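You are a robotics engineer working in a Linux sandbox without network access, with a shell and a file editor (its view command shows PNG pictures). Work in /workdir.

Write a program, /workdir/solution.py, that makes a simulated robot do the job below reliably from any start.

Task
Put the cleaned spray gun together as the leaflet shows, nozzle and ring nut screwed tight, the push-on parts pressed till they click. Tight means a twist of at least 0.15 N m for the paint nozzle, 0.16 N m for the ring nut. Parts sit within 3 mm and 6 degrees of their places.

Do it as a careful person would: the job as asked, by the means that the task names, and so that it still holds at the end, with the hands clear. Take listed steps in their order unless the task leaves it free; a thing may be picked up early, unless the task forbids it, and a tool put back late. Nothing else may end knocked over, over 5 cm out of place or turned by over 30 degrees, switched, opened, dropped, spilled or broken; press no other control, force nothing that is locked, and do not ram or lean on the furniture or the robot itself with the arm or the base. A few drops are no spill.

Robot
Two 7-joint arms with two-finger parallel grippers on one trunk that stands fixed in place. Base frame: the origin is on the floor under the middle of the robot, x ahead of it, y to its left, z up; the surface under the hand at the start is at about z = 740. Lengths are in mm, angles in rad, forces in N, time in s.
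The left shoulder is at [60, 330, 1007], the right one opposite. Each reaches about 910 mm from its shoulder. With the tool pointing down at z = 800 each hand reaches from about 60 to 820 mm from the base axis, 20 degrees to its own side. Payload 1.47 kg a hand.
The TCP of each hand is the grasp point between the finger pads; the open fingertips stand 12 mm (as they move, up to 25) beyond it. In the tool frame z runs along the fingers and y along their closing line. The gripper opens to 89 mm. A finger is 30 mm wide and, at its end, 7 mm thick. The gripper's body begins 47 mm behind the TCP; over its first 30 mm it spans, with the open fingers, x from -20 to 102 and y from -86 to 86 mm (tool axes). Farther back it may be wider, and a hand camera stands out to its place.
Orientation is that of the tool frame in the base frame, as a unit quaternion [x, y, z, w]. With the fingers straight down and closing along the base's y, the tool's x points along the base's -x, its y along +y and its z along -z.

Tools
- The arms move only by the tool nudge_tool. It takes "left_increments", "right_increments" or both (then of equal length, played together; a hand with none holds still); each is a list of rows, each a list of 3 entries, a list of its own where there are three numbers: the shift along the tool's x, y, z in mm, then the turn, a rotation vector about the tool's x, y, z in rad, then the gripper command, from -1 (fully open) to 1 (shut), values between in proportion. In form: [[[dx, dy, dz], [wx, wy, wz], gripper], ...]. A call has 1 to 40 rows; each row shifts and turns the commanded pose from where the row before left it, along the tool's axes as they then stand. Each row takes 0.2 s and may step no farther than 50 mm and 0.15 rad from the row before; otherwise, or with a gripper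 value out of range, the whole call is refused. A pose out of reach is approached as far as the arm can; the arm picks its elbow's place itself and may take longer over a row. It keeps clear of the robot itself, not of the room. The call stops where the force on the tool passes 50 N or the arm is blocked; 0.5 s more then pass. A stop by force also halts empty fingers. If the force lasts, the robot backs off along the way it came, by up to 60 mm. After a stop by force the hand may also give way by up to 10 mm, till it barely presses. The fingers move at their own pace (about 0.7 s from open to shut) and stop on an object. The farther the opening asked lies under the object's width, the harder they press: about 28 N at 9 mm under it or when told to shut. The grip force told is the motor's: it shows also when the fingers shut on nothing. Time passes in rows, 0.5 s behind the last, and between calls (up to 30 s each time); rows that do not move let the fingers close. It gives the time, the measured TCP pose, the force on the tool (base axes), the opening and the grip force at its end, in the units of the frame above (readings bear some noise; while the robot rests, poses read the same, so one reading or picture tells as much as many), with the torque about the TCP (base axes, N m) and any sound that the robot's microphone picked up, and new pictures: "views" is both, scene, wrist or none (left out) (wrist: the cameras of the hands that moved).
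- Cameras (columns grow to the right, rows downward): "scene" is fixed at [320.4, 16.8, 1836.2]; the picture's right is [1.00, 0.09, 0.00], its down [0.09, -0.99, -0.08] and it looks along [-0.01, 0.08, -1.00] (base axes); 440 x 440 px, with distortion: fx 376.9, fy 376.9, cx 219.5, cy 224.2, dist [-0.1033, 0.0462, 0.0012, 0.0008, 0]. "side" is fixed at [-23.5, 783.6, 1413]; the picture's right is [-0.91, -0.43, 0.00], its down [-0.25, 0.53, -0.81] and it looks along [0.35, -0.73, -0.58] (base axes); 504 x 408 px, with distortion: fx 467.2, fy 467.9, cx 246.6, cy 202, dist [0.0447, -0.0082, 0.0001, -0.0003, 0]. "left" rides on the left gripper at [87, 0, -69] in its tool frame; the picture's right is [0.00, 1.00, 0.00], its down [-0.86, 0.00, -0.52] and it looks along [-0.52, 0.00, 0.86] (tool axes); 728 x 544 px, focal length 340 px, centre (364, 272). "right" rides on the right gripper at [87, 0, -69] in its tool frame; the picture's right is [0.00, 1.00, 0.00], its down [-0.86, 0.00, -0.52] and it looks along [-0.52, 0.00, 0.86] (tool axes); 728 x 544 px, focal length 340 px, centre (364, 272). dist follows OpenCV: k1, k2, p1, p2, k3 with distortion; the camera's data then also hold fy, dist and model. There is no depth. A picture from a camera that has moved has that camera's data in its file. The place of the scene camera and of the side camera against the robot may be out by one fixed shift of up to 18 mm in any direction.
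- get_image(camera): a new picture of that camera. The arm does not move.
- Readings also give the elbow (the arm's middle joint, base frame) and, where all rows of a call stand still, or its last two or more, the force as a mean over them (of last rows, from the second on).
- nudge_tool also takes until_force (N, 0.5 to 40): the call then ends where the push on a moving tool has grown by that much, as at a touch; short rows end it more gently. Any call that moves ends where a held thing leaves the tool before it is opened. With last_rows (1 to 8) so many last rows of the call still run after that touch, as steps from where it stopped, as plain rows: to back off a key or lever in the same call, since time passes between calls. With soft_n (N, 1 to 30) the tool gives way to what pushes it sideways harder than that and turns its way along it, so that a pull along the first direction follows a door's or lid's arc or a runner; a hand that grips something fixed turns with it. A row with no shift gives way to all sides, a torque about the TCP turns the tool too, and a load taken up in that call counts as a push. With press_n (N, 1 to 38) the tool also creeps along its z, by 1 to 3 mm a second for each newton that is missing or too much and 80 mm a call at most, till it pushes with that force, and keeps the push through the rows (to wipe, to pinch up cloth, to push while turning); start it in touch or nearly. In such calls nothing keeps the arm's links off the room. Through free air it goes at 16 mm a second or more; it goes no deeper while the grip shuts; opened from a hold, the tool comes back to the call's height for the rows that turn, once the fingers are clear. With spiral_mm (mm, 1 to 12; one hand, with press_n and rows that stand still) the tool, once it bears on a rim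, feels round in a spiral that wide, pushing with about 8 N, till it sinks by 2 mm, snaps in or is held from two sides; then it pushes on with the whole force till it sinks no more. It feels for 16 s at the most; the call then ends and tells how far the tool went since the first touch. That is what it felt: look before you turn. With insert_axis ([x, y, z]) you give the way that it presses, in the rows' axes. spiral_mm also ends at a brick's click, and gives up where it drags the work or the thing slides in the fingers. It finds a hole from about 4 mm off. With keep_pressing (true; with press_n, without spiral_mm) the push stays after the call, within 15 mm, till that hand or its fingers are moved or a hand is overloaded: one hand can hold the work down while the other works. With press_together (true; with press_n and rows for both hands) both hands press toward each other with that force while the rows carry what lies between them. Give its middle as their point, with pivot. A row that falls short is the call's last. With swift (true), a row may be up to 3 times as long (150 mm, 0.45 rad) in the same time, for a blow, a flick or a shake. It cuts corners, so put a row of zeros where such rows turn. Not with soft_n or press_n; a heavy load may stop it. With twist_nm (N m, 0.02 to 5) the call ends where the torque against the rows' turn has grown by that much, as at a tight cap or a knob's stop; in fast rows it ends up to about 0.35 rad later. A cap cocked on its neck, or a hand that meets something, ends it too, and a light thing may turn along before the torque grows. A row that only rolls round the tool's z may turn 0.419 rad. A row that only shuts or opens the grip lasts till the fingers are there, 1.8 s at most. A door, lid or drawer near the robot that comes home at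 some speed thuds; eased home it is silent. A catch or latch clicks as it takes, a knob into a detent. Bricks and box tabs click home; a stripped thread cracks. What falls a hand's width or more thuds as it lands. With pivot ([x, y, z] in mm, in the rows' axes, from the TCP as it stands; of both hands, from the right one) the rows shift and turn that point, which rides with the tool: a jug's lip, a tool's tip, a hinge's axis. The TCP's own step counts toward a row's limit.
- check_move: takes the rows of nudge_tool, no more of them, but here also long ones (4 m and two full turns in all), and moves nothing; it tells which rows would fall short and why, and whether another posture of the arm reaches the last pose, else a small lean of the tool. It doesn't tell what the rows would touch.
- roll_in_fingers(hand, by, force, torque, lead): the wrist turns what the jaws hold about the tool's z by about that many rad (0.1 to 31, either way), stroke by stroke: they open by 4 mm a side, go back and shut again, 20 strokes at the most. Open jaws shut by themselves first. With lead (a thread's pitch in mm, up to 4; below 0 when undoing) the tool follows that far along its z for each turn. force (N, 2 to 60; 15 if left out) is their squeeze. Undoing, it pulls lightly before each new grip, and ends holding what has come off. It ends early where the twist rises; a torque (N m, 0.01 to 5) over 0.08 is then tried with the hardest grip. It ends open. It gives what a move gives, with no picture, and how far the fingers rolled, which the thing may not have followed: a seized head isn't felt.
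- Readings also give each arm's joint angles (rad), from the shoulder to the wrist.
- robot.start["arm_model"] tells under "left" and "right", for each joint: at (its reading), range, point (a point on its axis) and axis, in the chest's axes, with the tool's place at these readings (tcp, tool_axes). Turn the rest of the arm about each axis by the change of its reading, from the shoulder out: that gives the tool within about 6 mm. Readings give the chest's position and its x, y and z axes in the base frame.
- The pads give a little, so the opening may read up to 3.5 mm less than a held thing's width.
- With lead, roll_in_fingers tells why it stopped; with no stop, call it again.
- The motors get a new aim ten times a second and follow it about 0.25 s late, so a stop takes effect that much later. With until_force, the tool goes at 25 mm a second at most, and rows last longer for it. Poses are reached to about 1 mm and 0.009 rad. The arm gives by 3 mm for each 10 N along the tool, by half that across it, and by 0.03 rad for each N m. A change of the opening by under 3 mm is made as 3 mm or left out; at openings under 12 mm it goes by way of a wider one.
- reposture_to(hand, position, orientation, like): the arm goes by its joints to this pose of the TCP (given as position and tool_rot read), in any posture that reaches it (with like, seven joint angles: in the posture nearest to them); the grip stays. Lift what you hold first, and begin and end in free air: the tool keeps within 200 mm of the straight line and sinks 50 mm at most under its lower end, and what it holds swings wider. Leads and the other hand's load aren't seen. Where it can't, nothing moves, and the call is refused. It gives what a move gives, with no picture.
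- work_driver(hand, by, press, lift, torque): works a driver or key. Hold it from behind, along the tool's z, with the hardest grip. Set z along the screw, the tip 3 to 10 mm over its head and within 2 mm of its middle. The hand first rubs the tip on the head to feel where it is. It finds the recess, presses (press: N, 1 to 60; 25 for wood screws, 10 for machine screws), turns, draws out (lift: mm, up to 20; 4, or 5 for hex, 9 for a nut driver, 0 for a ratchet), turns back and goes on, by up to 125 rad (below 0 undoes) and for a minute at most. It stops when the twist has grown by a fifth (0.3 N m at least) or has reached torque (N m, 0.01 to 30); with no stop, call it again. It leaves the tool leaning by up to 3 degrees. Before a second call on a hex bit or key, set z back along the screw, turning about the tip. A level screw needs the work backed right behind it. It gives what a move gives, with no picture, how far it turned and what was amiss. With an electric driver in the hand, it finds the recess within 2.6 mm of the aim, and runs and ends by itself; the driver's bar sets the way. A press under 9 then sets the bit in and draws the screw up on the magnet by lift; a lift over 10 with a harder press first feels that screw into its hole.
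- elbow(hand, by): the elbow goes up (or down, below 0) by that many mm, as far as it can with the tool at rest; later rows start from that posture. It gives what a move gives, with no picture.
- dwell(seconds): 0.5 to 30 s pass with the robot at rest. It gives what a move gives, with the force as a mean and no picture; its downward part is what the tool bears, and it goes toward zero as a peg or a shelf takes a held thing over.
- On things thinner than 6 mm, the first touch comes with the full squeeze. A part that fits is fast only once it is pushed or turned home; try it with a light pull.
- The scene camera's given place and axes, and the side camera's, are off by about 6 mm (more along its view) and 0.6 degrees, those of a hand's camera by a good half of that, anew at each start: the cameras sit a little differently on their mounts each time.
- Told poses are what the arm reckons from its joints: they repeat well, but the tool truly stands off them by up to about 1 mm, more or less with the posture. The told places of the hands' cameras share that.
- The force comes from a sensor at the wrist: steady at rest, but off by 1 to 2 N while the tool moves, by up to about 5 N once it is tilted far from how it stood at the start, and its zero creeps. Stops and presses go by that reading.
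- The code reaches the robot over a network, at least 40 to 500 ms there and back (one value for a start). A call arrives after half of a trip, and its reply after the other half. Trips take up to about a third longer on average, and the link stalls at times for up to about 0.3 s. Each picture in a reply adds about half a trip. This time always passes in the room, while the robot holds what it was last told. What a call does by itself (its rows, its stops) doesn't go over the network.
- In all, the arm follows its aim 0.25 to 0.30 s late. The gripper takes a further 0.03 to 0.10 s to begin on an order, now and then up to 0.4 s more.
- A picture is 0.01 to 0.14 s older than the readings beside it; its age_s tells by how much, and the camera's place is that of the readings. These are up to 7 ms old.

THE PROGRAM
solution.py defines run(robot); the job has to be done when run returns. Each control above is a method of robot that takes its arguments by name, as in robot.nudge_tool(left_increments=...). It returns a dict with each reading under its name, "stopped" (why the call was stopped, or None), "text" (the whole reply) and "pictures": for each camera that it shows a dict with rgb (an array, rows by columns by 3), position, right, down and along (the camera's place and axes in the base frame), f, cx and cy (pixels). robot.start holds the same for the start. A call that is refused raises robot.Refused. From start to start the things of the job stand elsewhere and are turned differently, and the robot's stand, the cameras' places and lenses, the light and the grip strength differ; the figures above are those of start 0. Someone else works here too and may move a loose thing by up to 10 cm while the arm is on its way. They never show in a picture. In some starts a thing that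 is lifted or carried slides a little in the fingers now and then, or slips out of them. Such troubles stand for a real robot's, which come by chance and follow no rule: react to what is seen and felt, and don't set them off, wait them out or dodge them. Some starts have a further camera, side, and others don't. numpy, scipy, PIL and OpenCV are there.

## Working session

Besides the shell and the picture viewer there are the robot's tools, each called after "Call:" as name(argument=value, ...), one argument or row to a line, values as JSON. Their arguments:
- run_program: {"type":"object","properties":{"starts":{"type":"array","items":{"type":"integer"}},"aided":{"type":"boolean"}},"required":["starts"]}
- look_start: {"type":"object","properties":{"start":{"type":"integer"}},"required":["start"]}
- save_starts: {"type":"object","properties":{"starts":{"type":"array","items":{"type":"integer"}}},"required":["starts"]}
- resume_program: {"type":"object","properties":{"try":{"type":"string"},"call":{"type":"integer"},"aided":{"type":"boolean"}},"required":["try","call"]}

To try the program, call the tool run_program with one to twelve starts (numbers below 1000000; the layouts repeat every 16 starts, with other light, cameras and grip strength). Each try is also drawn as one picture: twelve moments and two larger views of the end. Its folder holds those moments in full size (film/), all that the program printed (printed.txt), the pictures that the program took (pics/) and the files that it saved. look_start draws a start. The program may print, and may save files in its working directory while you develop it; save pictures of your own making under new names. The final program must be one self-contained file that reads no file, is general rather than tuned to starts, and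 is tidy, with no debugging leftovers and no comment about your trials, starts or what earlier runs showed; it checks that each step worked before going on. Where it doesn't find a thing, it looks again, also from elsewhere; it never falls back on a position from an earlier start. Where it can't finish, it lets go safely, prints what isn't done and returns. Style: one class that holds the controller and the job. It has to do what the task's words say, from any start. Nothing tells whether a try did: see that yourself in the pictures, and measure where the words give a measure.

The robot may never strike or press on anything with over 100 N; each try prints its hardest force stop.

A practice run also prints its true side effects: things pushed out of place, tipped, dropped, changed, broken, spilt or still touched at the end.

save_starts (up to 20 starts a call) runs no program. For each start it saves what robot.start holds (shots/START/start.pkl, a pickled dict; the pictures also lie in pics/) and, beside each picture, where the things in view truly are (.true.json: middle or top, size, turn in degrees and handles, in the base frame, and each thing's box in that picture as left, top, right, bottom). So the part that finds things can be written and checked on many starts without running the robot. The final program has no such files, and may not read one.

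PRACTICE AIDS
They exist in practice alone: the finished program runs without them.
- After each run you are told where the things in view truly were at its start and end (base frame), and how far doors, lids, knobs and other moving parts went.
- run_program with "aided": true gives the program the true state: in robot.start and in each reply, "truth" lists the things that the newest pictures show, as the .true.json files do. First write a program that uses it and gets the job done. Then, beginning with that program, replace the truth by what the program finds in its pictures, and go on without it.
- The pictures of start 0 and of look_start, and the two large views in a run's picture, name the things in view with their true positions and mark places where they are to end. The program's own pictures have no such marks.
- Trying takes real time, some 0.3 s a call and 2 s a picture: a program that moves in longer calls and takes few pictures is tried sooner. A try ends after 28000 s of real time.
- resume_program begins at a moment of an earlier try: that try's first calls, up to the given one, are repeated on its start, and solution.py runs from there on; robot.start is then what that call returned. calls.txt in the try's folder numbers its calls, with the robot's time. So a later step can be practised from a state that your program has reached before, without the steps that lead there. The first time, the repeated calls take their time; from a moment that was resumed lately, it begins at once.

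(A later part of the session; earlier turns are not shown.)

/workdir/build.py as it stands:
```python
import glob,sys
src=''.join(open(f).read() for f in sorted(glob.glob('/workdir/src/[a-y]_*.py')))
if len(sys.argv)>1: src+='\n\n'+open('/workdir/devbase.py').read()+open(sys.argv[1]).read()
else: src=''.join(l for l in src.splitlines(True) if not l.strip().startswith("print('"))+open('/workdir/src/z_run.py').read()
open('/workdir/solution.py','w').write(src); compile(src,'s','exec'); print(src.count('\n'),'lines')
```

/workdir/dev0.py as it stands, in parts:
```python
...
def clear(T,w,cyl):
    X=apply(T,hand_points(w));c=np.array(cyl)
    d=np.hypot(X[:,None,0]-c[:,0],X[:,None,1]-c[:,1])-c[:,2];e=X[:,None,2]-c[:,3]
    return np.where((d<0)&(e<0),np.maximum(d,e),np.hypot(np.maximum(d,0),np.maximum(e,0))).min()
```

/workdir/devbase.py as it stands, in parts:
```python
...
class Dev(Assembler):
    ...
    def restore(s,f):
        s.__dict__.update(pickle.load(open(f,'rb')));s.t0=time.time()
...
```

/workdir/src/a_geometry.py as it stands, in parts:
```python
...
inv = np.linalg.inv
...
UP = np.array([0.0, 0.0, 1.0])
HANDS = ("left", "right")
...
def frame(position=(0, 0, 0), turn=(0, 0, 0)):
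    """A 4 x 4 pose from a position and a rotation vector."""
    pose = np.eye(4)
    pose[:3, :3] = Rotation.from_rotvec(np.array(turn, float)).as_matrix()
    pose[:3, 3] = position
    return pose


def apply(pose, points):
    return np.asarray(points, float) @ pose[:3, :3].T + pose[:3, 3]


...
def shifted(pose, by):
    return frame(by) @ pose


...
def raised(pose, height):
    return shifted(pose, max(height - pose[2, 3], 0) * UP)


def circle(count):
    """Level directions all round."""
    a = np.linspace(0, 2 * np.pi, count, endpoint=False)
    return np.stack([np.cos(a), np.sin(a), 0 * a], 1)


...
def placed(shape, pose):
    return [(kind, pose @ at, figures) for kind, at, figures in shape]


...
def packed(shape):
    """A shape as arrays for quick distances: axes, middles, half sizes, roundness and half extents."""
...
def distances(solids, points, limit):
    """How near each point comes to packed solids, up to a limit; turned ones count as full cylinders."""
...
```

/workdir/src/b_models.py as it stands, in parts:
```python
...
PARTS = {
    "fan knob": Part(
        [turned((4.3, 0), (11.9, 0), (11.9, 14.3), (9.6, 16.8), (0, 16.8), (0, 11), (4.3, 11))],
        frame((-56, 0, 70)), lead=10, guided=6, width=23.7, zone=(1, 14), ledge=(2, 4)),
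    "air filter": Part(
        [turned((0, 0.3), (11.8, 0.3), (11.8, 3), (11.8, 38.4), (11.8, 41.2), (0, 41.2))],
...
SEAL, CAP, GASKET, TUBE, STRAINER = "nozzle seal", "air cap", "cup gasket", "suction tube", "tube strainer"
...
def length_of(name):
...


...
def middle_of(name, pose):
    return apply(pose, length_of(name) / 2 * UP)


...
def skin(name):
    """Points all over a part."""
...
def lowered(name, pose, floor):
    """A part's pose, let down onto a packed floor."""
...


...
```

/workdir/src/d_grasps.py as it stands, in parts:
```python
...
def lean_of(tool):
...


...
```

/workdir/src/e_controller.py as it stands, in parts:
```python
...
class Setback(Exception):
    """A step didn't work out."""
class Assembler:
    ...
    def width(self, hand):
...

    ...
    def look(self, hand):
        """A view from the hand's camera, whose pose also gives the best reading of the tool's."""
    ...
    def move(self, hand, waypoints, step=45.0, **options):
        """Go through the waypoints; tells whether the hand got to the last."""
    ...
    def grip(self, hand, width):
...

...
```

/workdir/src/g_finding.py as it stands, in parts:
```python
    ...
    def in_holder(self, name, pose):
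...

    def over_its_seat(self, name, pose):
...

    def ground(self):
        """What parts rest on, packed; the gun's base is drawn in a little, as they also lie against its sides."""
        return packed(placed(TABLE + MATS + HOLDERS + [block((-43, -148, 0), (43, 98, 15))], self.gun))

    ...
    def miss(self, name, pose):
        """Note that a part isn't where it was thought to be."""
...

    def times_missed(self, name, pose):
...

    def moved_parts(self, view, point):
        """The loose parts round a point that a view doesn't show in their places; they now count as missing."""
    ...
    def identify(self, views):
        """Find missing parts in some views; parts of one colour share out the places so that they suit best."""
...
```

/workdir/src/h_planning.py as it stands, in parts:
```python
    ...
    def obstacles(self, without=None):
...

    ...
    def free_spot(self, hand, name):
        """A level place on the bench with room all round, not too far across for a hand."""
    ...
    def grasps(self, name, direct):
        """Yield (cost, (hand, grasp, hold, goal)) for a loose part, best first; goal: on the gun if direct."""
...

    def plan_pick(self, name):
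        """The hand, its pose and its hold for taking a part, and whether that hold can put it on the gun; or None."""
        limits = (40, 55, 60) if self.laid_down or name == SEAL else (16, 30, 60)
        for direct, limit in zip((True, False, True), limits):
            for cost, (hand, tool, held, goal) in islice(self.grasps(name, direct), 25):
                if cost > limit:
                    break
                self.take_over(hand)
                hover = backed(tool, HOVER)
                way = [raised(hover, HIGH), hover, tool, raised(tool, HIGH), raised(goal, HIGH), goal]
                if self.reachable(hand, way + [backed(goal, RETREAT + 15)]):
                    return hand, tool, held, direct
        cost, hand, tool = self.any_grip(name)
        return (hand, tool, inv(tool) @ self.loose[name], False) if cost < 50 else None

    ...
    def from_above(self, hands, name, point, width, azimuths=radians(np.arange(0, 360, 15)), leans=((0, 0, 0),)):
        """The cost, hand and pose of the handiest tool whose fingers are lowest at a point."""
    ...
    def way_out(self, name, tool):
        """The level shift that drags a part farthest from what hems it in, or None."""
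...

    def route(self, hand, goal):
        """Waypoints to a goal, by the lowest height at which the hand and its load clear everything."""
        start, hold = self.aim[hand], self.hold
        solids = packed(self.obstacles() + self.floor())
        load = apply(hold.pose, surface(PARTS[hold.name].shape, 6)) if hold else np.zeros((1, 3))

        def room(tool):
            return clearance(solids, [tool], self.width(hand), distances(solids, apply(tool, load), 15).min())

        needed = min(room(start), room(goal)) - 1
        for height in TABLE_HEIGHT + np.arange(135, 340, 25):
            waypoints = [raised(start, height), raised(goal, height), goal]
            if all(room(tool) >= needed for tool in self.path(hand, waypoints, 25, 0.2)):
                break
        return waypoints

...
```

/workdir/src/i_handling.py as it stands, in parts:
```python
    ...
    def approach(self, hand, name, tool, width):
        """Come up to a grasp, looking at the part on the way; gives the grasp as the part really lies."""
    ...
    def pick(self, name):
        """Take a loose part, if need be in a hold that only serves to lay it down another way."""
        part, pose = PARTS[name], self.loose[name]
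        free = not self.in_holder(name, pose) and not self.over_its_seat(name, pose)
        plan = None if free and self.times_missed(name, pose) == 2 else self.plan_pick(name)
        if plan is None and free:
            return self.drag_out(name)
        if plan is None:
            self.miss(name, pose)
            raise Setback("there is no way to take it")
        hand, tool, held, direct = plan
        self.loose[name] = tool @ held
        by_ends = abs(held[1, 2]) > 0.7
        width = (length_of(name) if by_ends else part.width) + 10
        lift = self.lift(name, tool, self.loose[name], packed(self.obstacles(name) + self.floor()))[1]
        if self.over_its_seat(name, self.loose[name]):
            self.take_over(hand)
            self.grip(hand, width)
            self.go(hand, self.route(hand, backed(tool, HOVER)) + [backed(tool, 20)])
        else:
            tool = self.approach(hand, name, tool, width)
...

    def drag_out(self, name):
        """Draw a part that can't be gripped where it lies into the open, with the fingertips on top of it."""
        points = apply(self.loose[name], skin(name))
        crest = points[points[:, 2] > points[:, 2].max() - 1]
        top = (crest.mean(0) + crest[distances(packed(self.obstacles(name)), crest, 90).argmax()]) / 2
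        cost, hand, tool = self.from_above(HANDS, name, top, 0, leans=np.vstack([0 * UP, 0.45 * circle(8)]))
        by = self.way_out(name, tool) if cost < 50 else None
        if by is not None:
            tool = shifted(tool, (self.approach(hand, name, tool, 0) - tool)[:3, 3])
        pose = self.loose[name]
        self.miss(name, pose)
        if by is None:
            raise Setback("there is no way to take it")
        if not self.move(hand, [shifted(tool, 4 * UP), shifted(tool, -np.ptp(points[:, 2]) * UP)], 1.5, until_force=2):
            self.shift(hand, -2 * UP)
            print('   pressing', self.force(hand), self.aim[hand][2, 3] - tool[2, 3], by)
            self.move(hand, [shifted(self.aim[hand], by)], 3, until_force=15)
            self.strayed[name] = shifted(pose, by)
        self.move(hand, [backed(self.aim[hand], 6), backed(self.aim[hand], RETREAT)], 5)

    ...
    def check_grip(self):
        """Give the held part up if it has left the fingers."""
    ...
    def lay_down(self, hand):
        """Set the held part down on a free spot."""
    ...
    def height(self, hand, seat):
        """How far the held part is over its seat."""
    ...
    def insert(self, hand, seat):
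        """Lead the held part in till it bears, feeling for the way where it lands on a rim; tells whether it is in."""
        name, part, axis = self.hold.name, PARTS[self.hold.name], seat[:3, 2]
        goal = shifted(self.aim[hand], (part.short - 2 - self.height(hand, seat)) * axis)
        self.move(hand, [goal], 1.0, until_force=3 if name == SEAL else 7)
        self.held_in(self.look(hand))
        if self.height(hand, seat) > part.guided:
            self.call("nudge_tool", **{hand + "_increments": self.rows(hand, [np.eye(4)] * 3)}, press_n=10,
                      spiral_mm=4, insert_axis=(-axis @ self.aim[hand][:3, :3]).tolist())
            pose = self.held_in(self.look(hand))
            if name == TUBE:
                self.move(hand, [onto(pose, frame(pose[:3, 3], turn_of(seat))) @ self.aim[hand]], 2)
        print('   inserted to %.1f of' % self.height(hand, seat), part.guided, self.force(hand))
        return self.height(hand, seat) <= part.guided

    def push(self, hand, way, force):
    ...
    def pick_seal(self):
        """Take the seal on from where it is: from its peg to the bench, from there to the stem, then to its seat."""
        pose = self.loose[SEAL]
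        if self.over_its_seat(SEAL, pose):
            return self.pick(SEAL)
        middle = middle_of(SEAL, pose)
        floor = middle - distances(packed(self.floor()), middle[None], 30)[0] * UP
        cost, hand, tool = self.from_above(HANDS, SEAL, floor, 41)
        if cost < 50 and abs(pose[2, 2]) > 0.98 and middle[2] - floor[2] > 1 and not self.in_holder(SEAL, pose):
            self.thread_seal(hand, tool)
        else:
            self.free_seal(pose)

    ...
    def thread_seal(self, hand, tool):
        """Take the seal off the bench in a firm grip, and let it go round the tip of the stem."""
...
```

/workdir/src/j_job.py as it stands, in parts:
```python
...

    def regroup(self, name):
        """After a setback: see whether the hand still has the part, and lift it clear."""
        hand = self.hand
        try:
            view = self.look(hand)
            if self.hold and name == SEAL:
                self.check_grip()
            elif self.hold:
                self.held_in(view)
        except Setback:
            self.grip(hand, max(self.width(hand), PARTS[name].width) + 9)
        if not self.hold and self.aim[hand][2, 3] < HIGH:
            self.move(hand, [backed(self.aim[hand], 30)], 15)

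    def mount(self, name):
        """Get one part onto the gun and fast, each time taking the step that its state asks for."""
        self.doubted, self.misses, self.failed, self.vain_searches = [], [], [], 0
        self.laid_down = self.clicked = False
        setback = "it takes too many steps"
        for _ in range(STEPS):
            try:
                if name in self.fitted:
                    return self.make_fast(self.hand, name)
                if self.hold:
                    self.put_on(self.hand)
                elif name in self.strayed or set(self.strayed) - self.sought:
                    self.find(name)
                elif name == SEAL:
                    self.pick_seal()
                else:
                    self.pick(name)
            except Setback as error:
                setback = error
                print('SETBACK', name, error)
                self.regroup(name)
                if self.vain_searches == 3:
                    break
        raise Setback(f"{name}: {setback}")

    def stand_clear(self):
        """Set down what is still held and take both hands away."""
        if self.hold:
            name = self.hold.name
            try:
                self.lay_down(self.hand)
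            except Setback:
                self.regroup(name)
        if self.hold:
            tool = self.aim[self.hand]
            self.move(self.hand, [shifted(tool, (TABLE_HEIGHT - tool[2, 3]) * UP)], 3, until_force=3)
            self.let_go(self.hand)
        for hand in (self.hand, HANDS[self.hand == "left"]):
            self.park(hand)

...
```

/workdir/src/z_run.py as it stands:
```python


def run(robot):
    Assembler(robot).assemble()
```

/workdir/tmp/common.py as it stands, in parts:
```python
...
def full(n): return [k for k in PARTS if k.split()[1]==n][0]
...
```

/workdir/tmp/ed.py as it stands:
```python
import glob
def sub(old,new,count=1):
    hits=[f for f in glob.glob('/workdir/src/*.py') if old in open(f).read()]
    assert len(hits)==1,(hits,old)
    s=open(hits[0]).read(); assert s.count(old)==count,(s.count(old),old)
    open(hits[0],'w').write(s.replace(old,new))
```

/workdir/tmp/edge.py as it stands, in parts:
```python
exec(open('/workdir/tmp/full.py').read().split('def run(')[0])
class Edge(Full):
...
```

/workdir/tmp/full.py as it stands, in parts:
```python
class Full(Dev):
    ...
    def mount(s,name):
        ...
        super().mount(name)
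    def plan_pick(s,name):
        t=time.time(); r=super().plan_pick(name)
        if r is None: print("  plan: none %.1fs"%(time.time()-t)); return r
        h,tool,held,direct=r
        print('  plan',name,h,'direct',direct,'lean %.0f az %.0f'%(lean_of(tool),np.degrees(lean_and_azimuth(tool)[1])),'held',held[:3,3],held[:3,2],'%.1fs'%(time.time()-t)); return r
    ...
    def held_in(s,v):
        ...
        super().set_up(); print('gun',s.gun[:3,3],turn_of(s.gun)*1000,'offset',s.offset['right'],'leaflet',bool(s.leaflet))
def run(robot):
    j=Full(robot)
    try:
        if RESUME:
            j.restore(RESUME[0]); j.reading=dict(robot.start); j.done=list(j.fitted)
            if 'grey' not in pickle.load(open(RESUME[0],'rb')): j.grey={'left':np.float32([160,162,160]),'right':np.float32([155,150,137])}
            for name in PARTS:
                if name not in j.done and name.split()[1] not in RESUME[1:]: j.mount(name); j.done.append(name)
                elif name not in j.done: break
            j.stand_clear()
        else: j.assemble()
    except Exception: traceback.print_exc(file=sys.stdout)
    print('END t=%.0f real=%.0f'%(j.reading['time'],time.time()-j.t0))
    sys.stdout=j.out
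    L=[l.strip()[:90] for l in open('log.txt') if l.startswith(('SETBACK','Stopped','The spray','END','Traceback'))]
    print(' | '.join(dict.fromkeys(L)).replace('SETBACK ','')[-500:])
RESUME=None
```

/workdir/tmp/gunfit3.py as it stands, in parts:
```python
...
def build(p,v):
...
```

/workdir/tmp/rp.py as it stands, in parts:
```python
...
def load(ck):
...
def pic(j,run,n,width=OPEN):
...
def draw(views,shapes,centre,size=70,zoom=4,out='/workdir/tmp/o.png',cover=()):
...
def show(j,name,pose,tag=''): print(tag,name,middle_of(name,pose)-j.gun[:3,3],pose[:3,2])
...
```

```bash
cd /workdir && cat > tmp/e30.py <<'E'
from ed import sub
sub('''        return self.height(hand, seat) <= part.guided
''','''        x, y, height = (inv(seat) @ self.tool(hand) @ self.hold.pose)[:3, 3]
        return height <= part.guided and np.hypot(x, y) < 5.5
''')
sub('''        part, pose = PARTS[name], self.loose[name]
        free = not self.in_holder(name, pose) and not self.over_its_seat(name, pose)
        plan = None if free and self.times_missed(name, pose) == 2 else self.plan_pick(name)
        if plan is None and free:
            return self.drag_out(name)
        if plan is None:
            self.miss(name, pose)
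            raise Setback("there is no way to take it")
        hand, tool, held, direct = plan
        self.loose[name] = tool @ held
''','''        stuck = self.lies_free(name) and self.times_missed(name, self.loose[name]) == 2
        plan = None if stuck else self.plan_pick(name)
        if plan:
            self.take(name, *plan)
        elif not self.make_way(name):
            self.miss(name, self.loose[name])
            raise Setback("there is no way to take it")

    def make_way(self, name):
        """Set aside what hems a part in, or drag the one or the other into the open; tells whether either was tried."""
        neighbours = self.neighbours(name)
        for other in neighbours:
            plan = self.plan_pick(other, aside=True)
            if plan:
                self.take(other, *plan)
                return True
        for part in [name] * self.lies_free(name) + neighbours:
            plan = self.plan_drag(part)
            if plan:
                self.drag_out(part, *plan)
                return True
        return False

    def take(self, name, hand, tool, held, direct):
        """Grip a loose part as planned, and lift it."""
        part, pose, free = PARTS[name], self.loose[name], self.lies_free(name)
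        self.loose[name] = tool @ held
''')
sub('''    def drag_out(self, name):
        """Draw a part that can't be gripped where it lies into the open, with the fingertips on top of it."""
        points = apply(self.loose[name], skin(name))
        crest = points[points[:, 2] > points[:, 2].max() - 1]
        top = (crest.mean(0) + crest[distances(packed(self.obstacles(name)), crest, 90).argmax()]) / 2
        cost, hand, tool = self.from_above(HANDS, name, top, 0, leans=np.vstack([0 * UP, 0.45 * circle(8)]))
        by = self.way_out(name, tool) if cost < 50 else None
        if by is not None:
            tool = shifted(tool, (self.approach(hand, name, tool, 0) - tool)[:3, 3])
        pose = self.loose[name]
        self.miss(name, pose)
        if by is None:
            raise Setback("there is no way to take it")
        if not self.move(hand, [shifted(tool, 4 * UP), shifted(tool, -np.ptp(points[:, 2]) * UP)], 1.5, until_force=2):
''','''    def drag_out(self, name, hand, tool, by):
        """Draw a part that can't be gripped where it lies into the open, with the fingertips on top of it."""
        tool = shifted(tool, (self.approach(hand, name, tool, 0) - tool)[:3, 3])
        pose = self.loose[name]
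        self.miss(name, pose)
        depth = np.ptp(apply(pose, skin(name))[:, 2])
        if not self.move(hand, [shifted(tool, 4 * UP), shifted(tool, -depth * UP)], 1.5, until_force=2):
''')
sub('''    def route(self, hand, goal):''','''    def plan_drag(self, name):
        """The hand, its pose on the crest of a part or on its most open side, and the shift to drag it by; or None."""
        points = apply(self.loose[name], skin(name))
        room = distances(packed(self.obstacles(name)), points, 90)
        for side in (room >= room.min(), room > room.max() - 8):
            crest = side & (points[:, 2] > points[side, 2].max() - 1)
            top = (points[crest].mean(0) + points[crest][room[crest].argmax()]) / 2
            cost, hand, tool = self.from_above(HANDS, name, top, 0, leans=np.vstack([0 * UP, 0.45 * circle(8)]))
            by = self.way_out(name, tool) if cost < 50 else None
            if by is not None:
                return hand, tool, by
        return None

    def neighbours(self, name):
        """The loose parts that may be in the way of fingers that reach for a part, nearest first."""
        own = packed(placed(PARTS[name].shape, self.loose[name]))
        gaps = {other: distances(own, apply(pose, skin(other)), 40).min() for other, pose in self.loose.items()
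                if other not in (name, SEAL) and self.lies_free(other)}
        return sorted((other for other in gaps if gaps[other] < 40), key=gaps.get)

    def route(self, hand, goal):''')
sub('''    def plan_pick(self, name):
        """The hand, its pose and its hold for taking a part, and whether that hold can put it on the gun; or None."""
        limits = (40, 55, 60) if self.laid_down or name == SEAL else (16, 30, 60)
        for direct, limit in zip((True, False, True), limits):
''','''    def plan_pick(self, name, aside=False):
        """The hand, its pose and its hold for taking a part, and whether that hold is to put it on the gun; or None."""
        limits = (40, 55, 60) if self.laid_down or name == SEAL else (16, 30, 60)
        for direct, limit in [(False, 55)] if aside else zip((True, False, True), limits):
''')
sub('''    def ground(self):''','''    def lies_free(self, name):
        return not self.in_holder(name, self.loose[name]) and not self.over_its_seat(name, self.loose[name])

    def ground(self):''')
sub('''            self.thread_seal(hand, tool)
        else:
''','''            self.thread_seal(hand, tool)
        elif cost < 50 or self.in_holder(SEAL, pose) or not self.neighbours(SEAL) or not self.make_way(SEAL):
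''')
sub('''    def regroup(self, name):
        """After a setback: see whether the hand still has the part, and lift it clear."""
        hand = self.hand
        try:
            view = self.look(hand)
            if self.hold and name == SEAL:
                self.check_grip()
            elif self.hold:
                self.held_in(view)
        except Setback:
            self.grip(hand, max(self.width(hand), PARTS[name].width) + 9)
''','''    def regroup(self):
        """After a setback: see whether the hand still has its part, and lift it clear."""
        hand, hold = self.hand, self.hold
        view = self.look(hand)
        try:
            if hold and hold.name == SEAL:
                self.check_grip()
            elif hold:
                self.held_in(view)
        except Setback:
            self.grip(hand, max(self.width(hand), PARTS[hold.name].width) + 9)
''')
sub('''                self.regroup(name)
                if self.vain''','''                self.regroup()
                if self.vain''')
sub('''            name = self.hold.name
            try:
                self.lay_down(self.hand)
            except Setback:
                self.regroup(name)
''','''            try:
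                self.lay_down(self.hand)
            except Setback:
                self.regroup()
''')
E
cd tmp && python3 e30.py && sed -i 's/def plan_pick(s,name):/def plan_pick(s,name,aside=False):/; s/super().plan_pick(name)/super().plan_pick(name,aside)/' full.py && cat > t86.py <<'E'
exec(open('/workdir/tmp/rp.py').read())
def plans(j,name):
    t=time.time(); r=j.plan_pick(name); print('plan',r and (r[0],round(lean_of(r[1])),r[2][:3,2],r[3]),'neigh',j.neighbours(name))
    for o in j.neighbours(name): r=j.plan_pick(o,True); print(' aside',o,r and (r[0],round(lean_of(r[1])),r[2][:3,2],r[3]))
    for o in [name]+j.neighbours(name): r=j.plan_drag(o); print(' drag',o,r and (r[0],round(lean_of(r[1])),r[1][:3,3]-j.gun[:3,3],r[2]))
    print('%.0fs'%(time.time()-t))
out=[]
for R,ck,name,ns,near in (('104','gasket',GASKET,(631,633,635),(638,641)),('105','stem','valve stem',(308,310,312),(290,293)),('101','knob','fan knob',(120,122,127),(132,134))):
    j=load(f'/workdir/runs/076_start{R}/my/ck_{ck}.ck'); R='075_start'+R; j.loose.pop(name); j.strayed[name]=j.gun@PARTS[name].seat; j.misses=[];j.failed=[];j.doubted=[];j.laid_down=False
    print('---',R); t=time.time()
    V=[pic(j,R,n) for n in ns]
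    for v in V: print('moved',j.moved_parts(v,v['pose'][:3,3]-300*UP))
    j.identify(V); print('%.0fs'%(time.time()-t),list(j.strayed))
    if name in j.loose:
        p=j.loose[name]; show(j,name,p,'id'); plans(j,name)
        draw([V[0]]+[pic(j,R,n) for n in near],[placed(PARTS[name].shape,p)]+[placed(PARTS[o].shape,j.loose[o]) for o in j.neighbours(name)],middle_of(name,p)); out.append(cv2.imread('o.png'))
cv2.imwrite('o.png',np.vstack(out))
E
python3 t86.py
```

```text
--- 075_start104
   watch suction tube 0.71
moved []
moved []
moved []
   candidate cup gasket 0.00 [  0.18 -74.3  100.  ] [ 0. -1.  0.]
   candidate cup gasket 0.00 [  48.67 -276.98   35.  ] [ 0. -1.  0.]
   candidate cup gasket 0.81 [   5.46 -148.87   21.37] [ 0.03 -0.71  0.7 ]
   candidate cup gasket 0.89 [   5.17 -148.84   22.98] [ 0.   -0.75  0.66]
12s []
id cup gasket [   5.17 -148.84   22.98] [ 0.   -0.75  0.66]
plan ('right', 15, array([ 0.62,  0.  , -0.79]), False) neigh []
 drag cup gasket ('right', 0, array([   5.13, -131.61,   70.32]), array([-41.57, -17.22,   0.  ]))
1s
--- 075_start105
   watch paint nozzle 0.50
   watch air baffle 0.12
   watch ring nut 0.65
moved ['air baffle']
   watch paint nozzle 0.36
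moved []
   watch suction tube 0.72
   watch paint nozzle 0.40
moved []
   candidate valve stem 0.00 [  0.    0.  142.5] [0. 0. 1.]
   candidate air baffle 1.09 [ 79.49 -11.87   5.87] [-0.  0.  1.]
   candidate valve stem 0.55 [60.74 13.3   8.94] [ 0.5  -0.84  0.22]
   candidate valve stem 0.20 [18.72 96.71 11.97] [-1.    0.05 -0.06]
   candidate valve stem 0.10 [ 40.06 -23.    40.5 ] [ 0. -0.  1.]
   candidate valve stem 0.19 [ 41.68 -85.77  11.31] [ 0.02  1.   -0.09]
   candidate valve stem 0.13 [ -41.8  -125.35    6.94] [-0.04  0.97 -0.24]
   candidate valve stem 0.22 [ -33.55 -137.25   40.5 ] [0. 0. 1.]
   candidate valve stem 0.06 [-41.98 207.97  31.5 ] [-0. -0.  1.]
   candidate valve stem 0.09 [ 159.19 -203.26   25.5 ] [-0. -0.  1.]
   candidate valve stem 0.58 [60.56 13.1  10.12] [ 0.48 -0.84  0.27]
   candidate valve stem 0.20 [36.48 91.87 18.53] [ 0.42  0.17 -0.89]
   candidate valve stem 0.15 [ 23.97 -32.49  23.2 ] [ 0.1   0.97 -0.24]
36s []
id valve stem [60.56 13.1  10.12] [ 0.48 -0.84  0.27]
plan None neigh ['air baffle']
 aside air baffle ('left', 0, array([ 0., -0., -1.]), False)
 drag valve stem ('left', 26, array([63.67,  5.24, 46.74]), array([17.22, 41.57,  0.  ]))
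 drag air baffle ('left', 0, array([ 87.3 , -18.4 ,  36.04]), array([ 41.57, -17.22,   0.  ]))
3s
--- 075_start101
   watch air cap 0.58
   watch air filter 0.57
moved []
   watch air cap 0.54
   watch air baffle 0.64
   watch valve stem 0.35
   watch air filter 0.45
moved []
   watch tube strainer 0.52
   watch air cap 0.59
   watch paint nozzle 0.40
   watch air filter 0.51
moved []
   candidate fan knob 0.00 [-56.   -0.   78.4] [0. 0. 1.]
   candidate fan knob 0.94 [ -73.47 -127.44    8.42] [ 0.  0. -1.]
   candidate fan knob 0.21 [-24.49  35.44  26.99] [-0.24  0.97  0.02]
   candidate fan knob 0.31 [-31.39 -54.94  26.97] [-1.    0.01 -0.02]
6s []
id fan knob [ -73.47 -127.44    8.42] [ 0.  0. -1.]
plan None neigh ['paint nozzle']
 aside paint nozzle ('right', 1, array([-1., -0., -0.]), False)
 drag fan knob None
 drag paint nozzle ('right', 0, array([-116.76, -128.84,   53.68]), array([-41.57, -17.22,   0.  ]))
2s
```

View /workdir/tmp/o.png

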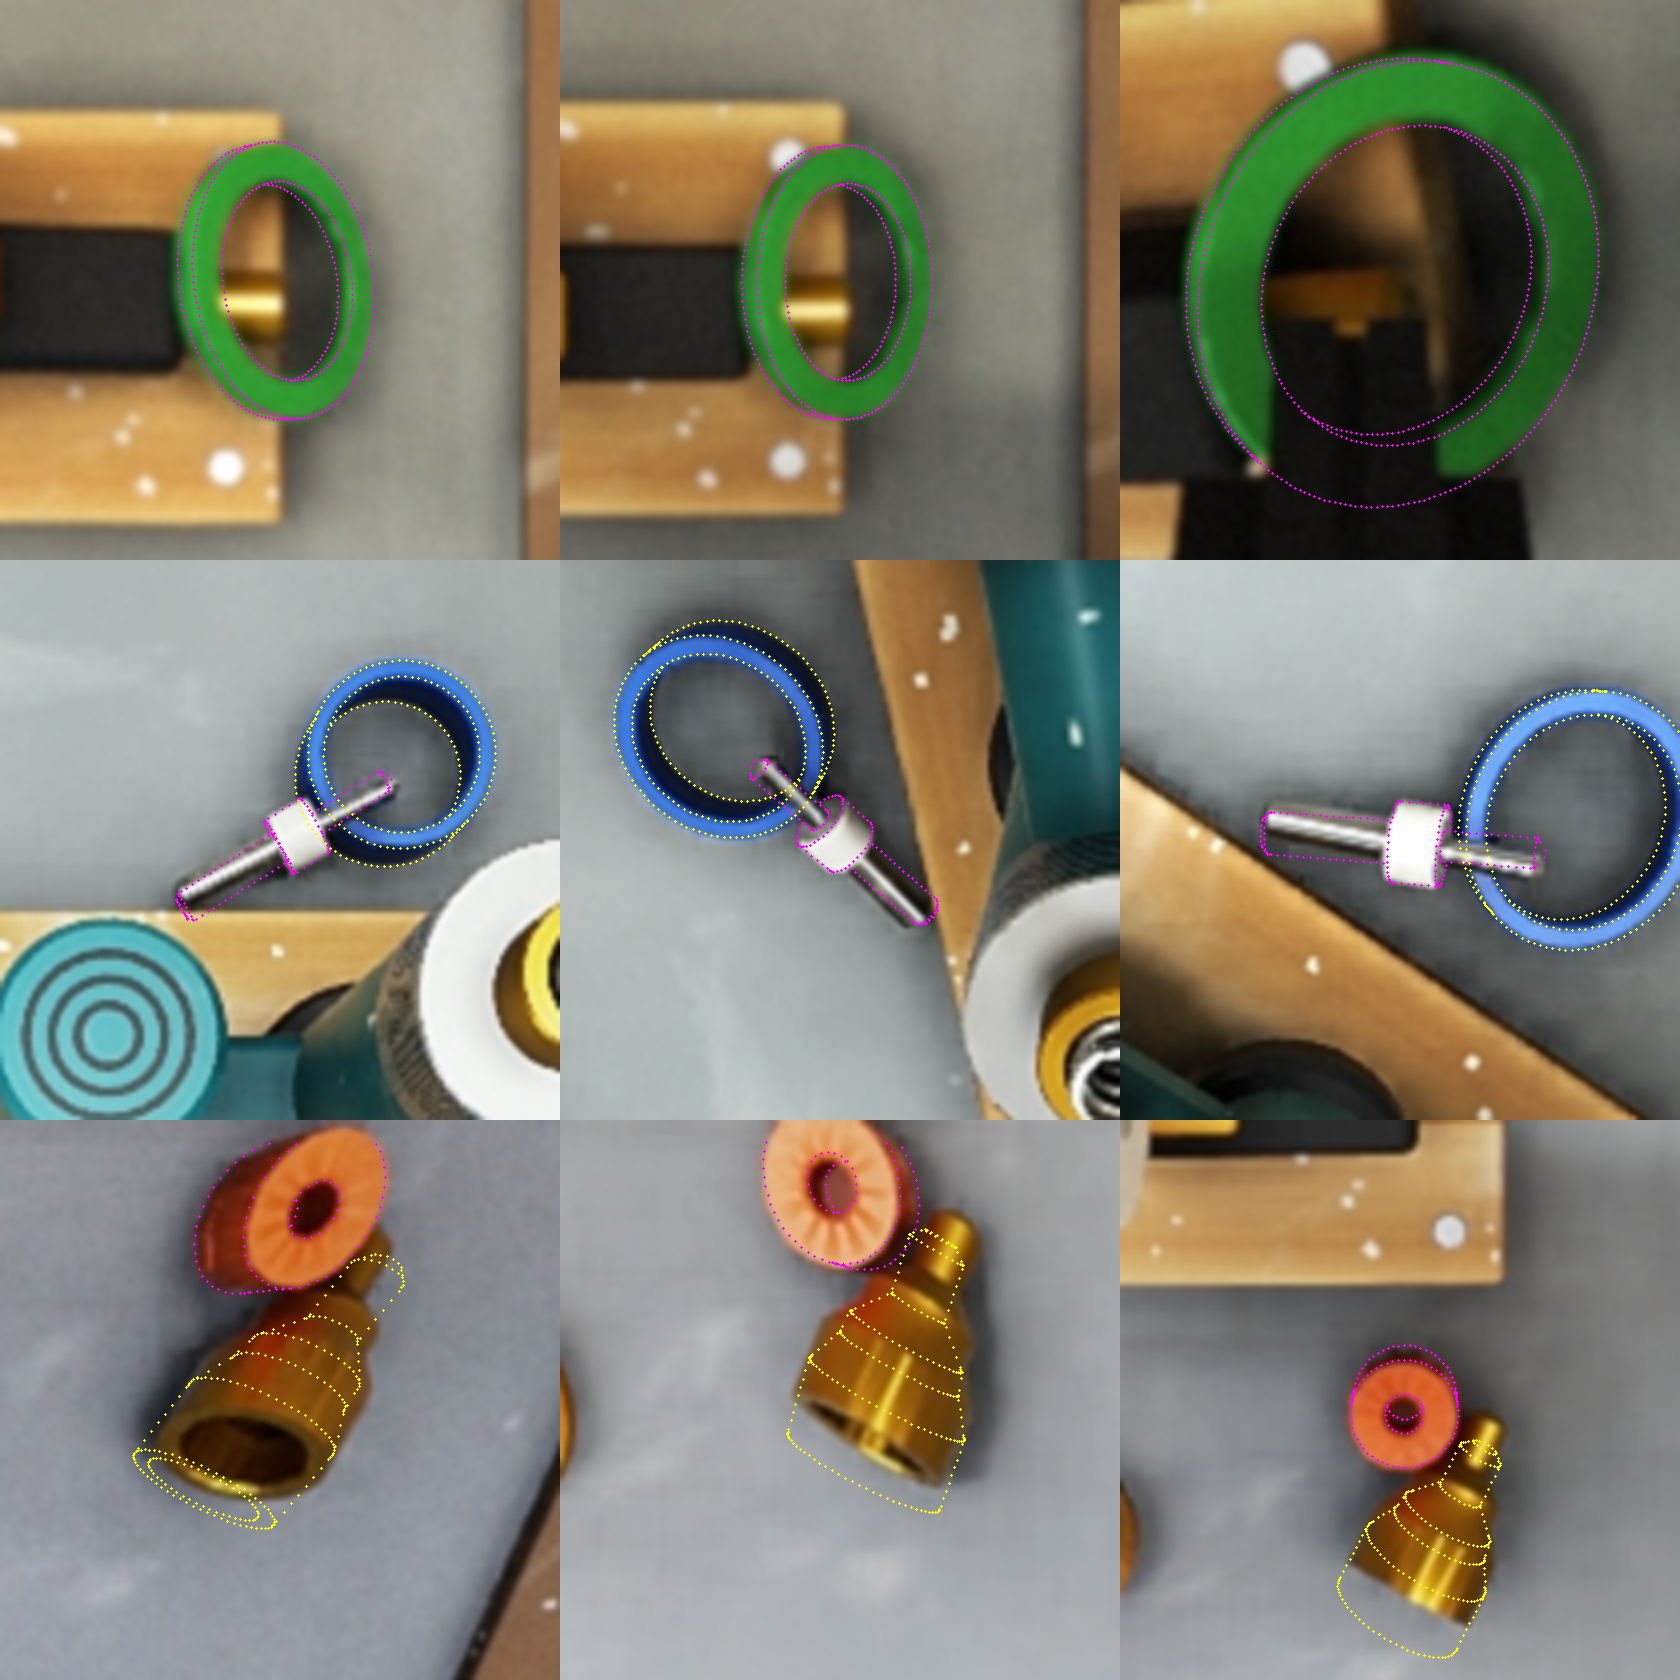

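```bash
cd /workdir && cat > tmp/e31.py <<'E'
from ed import sub
sub('''            views = []
            for point in sorted(points''','''            views, lost = [], [name for name, pose in self.strayed.items() if pose is not None]
            for point in sorted(points''')
sub('''            self.identify(views)
        self.sought''','''            self.identify(views)
            knocked = {other for name in lost if name in self.loose for other in self.neighbours(name)} - set(lost)
            if knocked:
                self.strayed.update({name: self.loose.pop(name) for name in PARTS if name in knocked})
                self.identify(views)
        self.sought''')
E
cd tmp && python3 e31.py && cat > res.py <<'E'
exec(open('/workdir/tmp/full.py').read().split('def run(')[0])
def run(robot):
    j=Full(robot)
    try:
        j.restore(RESUME[0]); j.reading=dict(robot.start); j.done=list(j.fitted); j.parked=set(); j.sought=set(); j.hold=None
        for h in HANDS: j.bias[h]=np.zeros(3); j.aim[h]=j.tool(h); j.opening[h]=j.width(h); j.look(h)
        j.hand=min(HANDS,key=lambda h:j.aim[h][2,3])
        name=[n for n in PARTS if n not in j.done][0]; j.loose.pop(name,None); j.strayed[name]=shifted(j.gun@PARTS[name].seat,(20,0,0))
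        j.move(j.hand,[raised(j.aim[j.hand],1000)])
        for name in PARTS:
            if name not in j.done and name.split()[1] not in RESUME[1:]: j.mount(name); j.done.append(name)
            elif name not in j.done: break
        j.stand_clear()
    except Exception: traceback.print_exc(file=sys.stdout)
    print('END t=%.0f real=%.0f'%(j.reading['time'],time.time()-j.t0))
    sys.stdout=j.out
    L=[l.strip()[:90] for l in open('log.txt') if l.startswith(('SETBACK','Stopped','The spray','END','Traceback'))]
    print(' | '.join(dict.fromkeys(L)).replace('SETBACK ','')[-500:])
E
cd .. && cat > rs <<'E'
#!/bin/bash
# rs CKRUN PART STOP : dev build that takes up a run whose PART has just fallen
cd /workdir; sed -i '/^RESUME=/,$d' tmp/res.py; echo "RESUME=['/workdir/runs/$1/my/ck_$2.ck','$3']" >> tmp/res.py; python3 build.py tmp/res.py
E
cat > callof <<'E'
#!/usr/bin/env python3
import sys,glob
d='/workdir/runs/'+sys.argv[1]; ns=sorted({int(f.split('/')[-1].split('_')[0]) for f in glob.glob(d+'/pics/*.png')})[1:]
c=[l.split()[0] for l in open(d+'/calls.txt') if 'get_image' in l]; print(len(ns),len(c),c[ns.index(int(sys.argv[2]))])
E
chmod +x rs callof; ./callof 075_start101 114; ./callof 075_start104 626; ./callof 075_start105 290; ./rs 076_start101 knob filter
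```

```text
178 178 93
304 304 574
200 200 255
2277 lines
```

Call:
resume_program(
  try="075_start101",
  call=93,
  aided=true,
)

```text
start 101: the program ran to its end; ended at 599 s after 272 calls; force stops 0; side effects: none; picture: runs/077_start101/film.png
truly, at the start (base frame, mm): valve spring middle [581.0, 214.0, 758.0], turned -71.0 degrees; valve stem middle [524.0, -15.0, 766.0], turned -122.0 degrees; nozzle seal middle [275.0, 240.0, 757.0], turned -90.0 degrees; air baffle middle [347.0, 16.0, 746.0], turned -17.0 degrees; air cap middle [319.0, -85.0, 761.0], turned 138.0 degrees; air filter middle [268.0, 5.0, 761.0], turned -103.0 degrees; paint nozzle middle [325.0, -175.0, 754.0], turned 62.0 degrees; ring nut middle [472.0, 169.0, 760.0], turned -173.0 degrees; filter cover middle [630.0, 263.0, 750.0], turned 102.0 degrees; fan knob middle [313.0, 143.0, 754.0], turned -61.0 degrees; cup gasket middle [473.0, -317.0, 775.0], turned 180.0 degrees; suction tube middle [364.0, -310.0, 763.0], turned 0.0 degrees; tube strainer middle [281.0, -314.0, 764.0], turned 180.0 degrees
truly, at the end (base frame, mm): valve spring middle [581.0, 214.0, 758.0], turned -71.0 degrees; valve stem middle [524.0, -15.0, 766.0], turned -122.0 degrees; nozzle seal middle [275.0, 240.0, 757.0], turned -90.0 degrees; air baffle middle [347.0, 16.0, 746.0], turned -17.0 degrees; air cap middle [319.0, -85.0, 761.0], turned 138.0 degrees; air filter middle [268.0, 5.0, 761.0], turned -103.0 degrees; paint nozzle middle [363.0, 201.0, 760.0], turned 135.0 degrees; ring nut middle [472.0, 169.0, 760.0], turned -173.0 degrees; filter cover middle [630.0, 263.0, 750.0], turned 102.0 degrees; fan knob middle [545.0, -160.0, 748.0], turned 159.0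 degrees; cup gasket middle [473.0, -317.0, 775.0], turned 180.0 degrees; suction tube middle [364.0, -310.0, 763.0], turned 0.0 degrees; tube strainer middle [281.0, -314.0, 764.0], turned 180.0 degrees; leaflet middle [727.0, -85.0, 873.0], turned -76.0 degrees; flow cup middle [460.0, 460.0, 781.0], turned -90.0 degrees; paint sieve middle [360.0, 460.0, 762.0], turned -90.0 degrees
Traceback (most recent call last): | END t=599 real=262
```

```bash
cd /workdir && ./f 077 101 | grep -v -e watch -e candidate | tail -60
```

```text
===== fan knob t=183 real=2
  SEARCH ['fan knob']
  plan: none 2.3s
  plan paint nozzle left direct False lean 29 az -37 held [ 3.24  0.   19.88] [ 0.97 -0.    0.26] 7.4s
  CMP located paint nozzle err [ 1.23 -1.01  1.4 ] tilt est 108.0 true 109.0
  CMP gripped w=29.1 s0=0.46 paint nozzle err [ 1.33 -1.2   1.07] tilt est 108.5 true 109.0
  SEARCH ['paint nozzle']
  plan fan knob right direct False lean 0 az 75 held [ 0.   -0.   13.92] [-0.  0.  1.] 7.2s
  CMP located fan knob err [ 1.06 -0.27  0.87] tilt est 180.0 true 180.0
  CMP gripped w=23.7 s0=0.53 fan knob err [ 0.56  0.61 -0.13] tilt est 180.0 true 180.0
  SEARCH ['fan knob']
  plan fan knob right direct False lean 0 az 15 held [ 0.    0.   13.92] [-0. -0.  1.] 3.1s
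  CMP located fan knob err [ 1.27 -0.78  0.86] tilt est 180.0 true 180.0
  CMP gripped w=23.2 s0=0.57 fan knob err [ 1.73 -0.58 -0.14] tilt est 179.7 true 180.0
  SEARCH ['fan knob']
  plan fan knob right direct False lean 0 az 15 held [ 0.    0.   13.92] [-0. -0.  1.] 3.0s
  CMP gripped w=23.2 s0=0.56 fan knob err [ 0.95 -1.02 -0.14] tilt est 179.9 true 180.0
  SEARCH ['fan knob']
  plan fan knob right direct False lean 0 az 15 held [-0.    0.   13.92] [ 0. -0.  1.] 2.3s
  CMP located fan knob err [ 1.38 -0.76  0.85] tilt est 180.0 true 180.0
  CMP gripped w=22.7 s0=0.58 fan knob err [ 1.16 -0.31 -0.15] tilt est 180.0 true 180.0
  SEARCH ['fan knob']
  plan fan knob right direct False lean 0 az 15 held [-0.    0.   13.92] [ 0. -0.  1.] 2.6s
  CMP located fan knob err [ 1.   -1.47  0.87] tilt est 180.0 true 180.0
  CMP gripped w=22.7 s0=0.58 fan knob err [ 1.38  0.01 -0.14] tilt est 179.8 true 180.0
  SEARCH ['fan knob']
  plan fan knob right direct False lean 0 az 15 held [-0.    0.   13.92] [ 0. -0.  1.] 3.2s
  CMP located fan knob err [ 1.81 -0.47  0.85] tilt est 180.0 true 180.0
  CMP gripped w=22.7 s0=0.57 fan knob err [ 1.75 -0.37 -0.15] tilt est 179.8 true 180.0
  SEARCH ['fan knob']
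  plan fan knob right direct False lean 0 az 15 held [ 0.    0.   13.92] [-0. -0.  1.] 2.9s
  CMP gripped w=22.7 s0=0.58 fan knob err [ 1.91 -0.21 -0.15] tilt est 179.7 true 180.0
  SEARCH ['fan knob']
  plan fan knob right direct False lean 0 az 15 held [ 0.    0.   13.92] [-0. -0.  1.] 3.2s
  CMP located fan knob err [1.26 0.26 0.88] tilt est 180.0 true 180.0
  CMP gripped w=22.7 s0=0.58 fan knob err [ 1.18  0.49 -0.12] tilt est 179.8 true 180.0
  SLID [-0.25  0.01 -1.16] 0.8 deg
  SEARCH ['fan knob']
  plan fan knob right direct False lean 0 az 15 held [-0.    0.   13.92] [ 0. -0.  1.] 2.5s
  CMP located fan knob err [ 1.35 -0.67  0.88] tilt est 180.0 true 180.0
  CMP gripped w=22.7 s0=0.59 fan knob err [ 1.29 -0.34 -0.11] tilt est 179.9 true 180.0
Traceback (most recent call last):
  File "solution.py", line 2269, in run
    if name not in j.done and name.split()[1] not in RESUME[1:]: j.mount(name); j.done.append(name)
                                                                 ~~~~~~~^^^^^^
  File "<string>", line 7, in mount
  File "solution.py", line 2184, in mount
    raise Setback(f"{name}: {setback}")
<run_path>.Setback: fan knob: it takes too many steps
END t=599 real=262
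```

```bash
cd /workdir && grep -c unreachable runs/077_start101/log.txt; grep unreachable runs/077_start101/log.txt | head -8 | cut -c1-200; cat > tmp/t87.py <<'E'
exec(open('/workdir/tmp/rp.py').read())
j=load('/workdir/runs/076_start101/my/ck_knob.ck'); j.failed=[]; j.misses=[]
for name in ('fan knob','filter cover','air cap','ring nut','paint nozzle'):
  old=j.loose[name]
  for xy in ((120,-120),(-60,200),(-120,-60)):
    j.loose[name]=lowered(name,frame(j.gun[:3,3]+(*xy,length_of(name)+10),(np.pi,0,0)),j.ground())
    for ld in (False,True):
        j.laid_down=ld
        print(name,xy,ld,[(round(c,1),o[0],round(lean_of(o[1])),round(lean_of(o[3]))) for c,o in islice(j.grasps(name,False),2)], [j.free_spot(h,name)-j.gun[:3,3] for h in HANDS])
  j.loose[name]=old
E
cd tmp; python3 t87.py
```

```text
0
fan knob (120, -120) False [] [array([120.01, -79.99,   0.  ]), array([ 120.01, -119.99,    0.  ])]
fan knob (120, -120) True [] [array([120.01, -79.99,   0.  ]), array([ 120.01, -119.99,    0.  ])]
fan knob (-60, 200) False [] [array([120.01, -79.99,   0.  ]), array([ 120.01, -119.99,    0.  ])]
fan knob (-60, 200) True [] [array([120.01, -79.99,   0.  ]), array([ 120.01, -119.99,    0.  ])]
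fan knob (-120, -60) False [] [array([120.01, -79.99,   0.  ]), array([ 120.01, -119.99,    0.  ])]
fan knob (-120, -60) True [] [array([120.01, -79.99,   0.  ]), array([ 120.01, -119.99,    0.  ])]
filter cover (120, -120) False [(np.float64(19.4), 'right', 60, 30), (np.float64(19.8), 'right', 60, 30)] [array([120.01, -79.99,   0.  ]), array([ 120.01, -119.99,    0.  ])]
filter cover (120, -120) True [(np.float64(38.2), 'right', 60, 30), (np.float64(38.6), 'right', 60, 30)] [array([120.01, -79.99,   0.  ]), array([ 120.01, -119.99,    0.  ])]
filter cover (-60, 200) False [(np.float64(22.2), 'left', 60, 30), (np.float64(25.5), 'right', 60, 30)] [array([120.01, -79.99,   0.  ]), array([ 120.01, -119.99,    0.  ])]
filter cover (-60, 200) True [(np.float64(41.1), 'left', 60, 30), (np.float64(44.4), 'right', 60, 30)] [array([120.01, -79.99,   0.  ]), array([ 120.01, -119.99,    0.  ])]
filter cover (-120, -60) False [(np.float64(32.7), 'left', 30, 60), (np.float64(35.7), 'left', 30, 61)] [array([120.01, -79.99,   0.  ]), array([ 120.01, -119.99,    0.  ])]
filter cover (-120, -60) True [(np.float64(51.5), 'left', 30, 60), (np.float64(54.5), 'left', 30, 61)] [array([120.01, -79.99,   0.  ]), array([ 120.01, -119.99,    0.  ])]
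air cap (120, -120) False [(np.float64(20.7), 'right', 30, 60), (np.float64(20.7), 'right', 45, 45)] [array([-140.  ,  -40.01,    0.  ]), array([-140.  ,  -40.01,    0.  ])]
air cap (120, -120) True [(np.float64(39.5), 'right', 30, 60), (np.float64(39.5), 'right', 45, 45)] [array([-140.  ,  -40.01,    0.  ]), array([-140.  ,  -40.01,    0.  ])]
air cap (-60, 200) False [(np.float64(21.3), 'left', 45, 45), (np.float64(21.3), 'left', 45, 45)] [array([-140.  ,  -40.01,    0.  ]), array([-140.  ,  -40.01,    0.  ])]
air cap (-60, 200) True [(np.float64(40.1), 'left', 45, 45), (np.float64(40.1), 'left', 45, 45)] [array([-140.  ,  -40.01,    0.  ]), array([-140.  ,  -40.01,    0.  ])]
air cap (-120, -60) False [(np.float64(20.9), 'right', 30, 60), (np.float64(20.9), 'right', 60, 30)] [array([-140.  ,  -40.01,    0.  ]), array([-140.  ,  -40.01,    0.  ])]
air cap (-120, -60) True [(np.float64(39.7), 'right', 30, 60), (np.float64(39.7), 'right', 60, 30)] [array([-140.  ,  -40.01,    0.  ]), array([-140.  ,  -40.01,    0.  ])]
ring nut (120, -120) False [(np.float64(19.6), 'right', 60, 30), (np.float64(20.0), 'left', 60, 33)] [array([ 59.99, 160.  ,   6.  ]), array([ 120.01, -119.99,    0.  ])]
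ring nut (120, -120) True [(np.float64(38.5), 'right', 60, 30), (np.float64(38.8), 'left', 60, 33)] [array([ 59.99, 160.  ,   6.  ]), array([ 120.01, -119.99,    0.  ])]
ring nut (-60, 200) False [(np.float64(17.2), 'left', 60, 33), (np.float64(20.5), 'left', 30, 60)] [array([ 59.99, 160.  ,   6.  ]), array([ 120.01, -119.99,    0.  ])]
ring nut (-60, 200) True [(np.float64(36.1), 'left', 60, 33), (np.float64(39.3), 'left', 30, 60)] [array([ 59.99, 160.  ,   6.  ]), array([ 120.01, -119.99,    0.  ])]
ring nut (-120, -60) False [(np.float64(25.0), 'left', 60, 30), (np.float64(27.8), 'right', 60, 30)] [array([ 59.99, 160.  ,   6.  ]), array([ 120.01, -119.99,    0.  ])]
ring nut (-120, -60) True [(np.float64(43.9), 'left', 60, 30), (np.float64(46.6), 'right', 60, 30)] [array([ 59.99, 160.  ,   6.  ]), array([ 120.01, -119.99,    0.  ])]
paint nozzle (120, -120) False [(np.float64(14.9), 'right', 60, 30), (np.float64(14.9), 'right', 60, 30)] [array([-60.02, 260.  ,   6.  ]), array([-159.99, -120.01,    0.  ])]
paint nozzle (120, -120) True [(np.float64(33.7), 'right', 60, 30), (np.float64(33.8), 'right', 60, 30)] [array([-60.02, 260.  ,   6.  ]), array([-159.99, -120.01,    0.  ])]
paint nozzle (-60, 200) False [(np.float64(14.7), 'left', 60, 30), (np.float64(14.7), 'left', 60, 30)] [array([-60.02, 260.  ,   6.  ]), array([-159.99, -120.01,    0.  ])]
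paint nozzle (-60, 200) True [(np.float64(33.5), 'left', 60, 30), (np.float64(33.6), 'left', 60, 30)] [array([-60.02, 260.  ,   6.  ]), array([-159.99, -120.01,    0.  ])]
paint nozzle (-120, -60) False [(np.float64(23.4), 'left', 60, 30), (np.float64(25.6), 'left', 45, 45)] [array([-60.02, 260.  ,   6.  ]), array([-159.99, -120.01,    0.  ])]
paint nozzle (-120, -60) True [(np.float64(42.2), 'left', 60, 30), (np.float64(44.4), 'left', 45, 45)] [array([-60.02, 260.  ,   6.  ]), array([-159.99, -120.01,    0.  ])]
```

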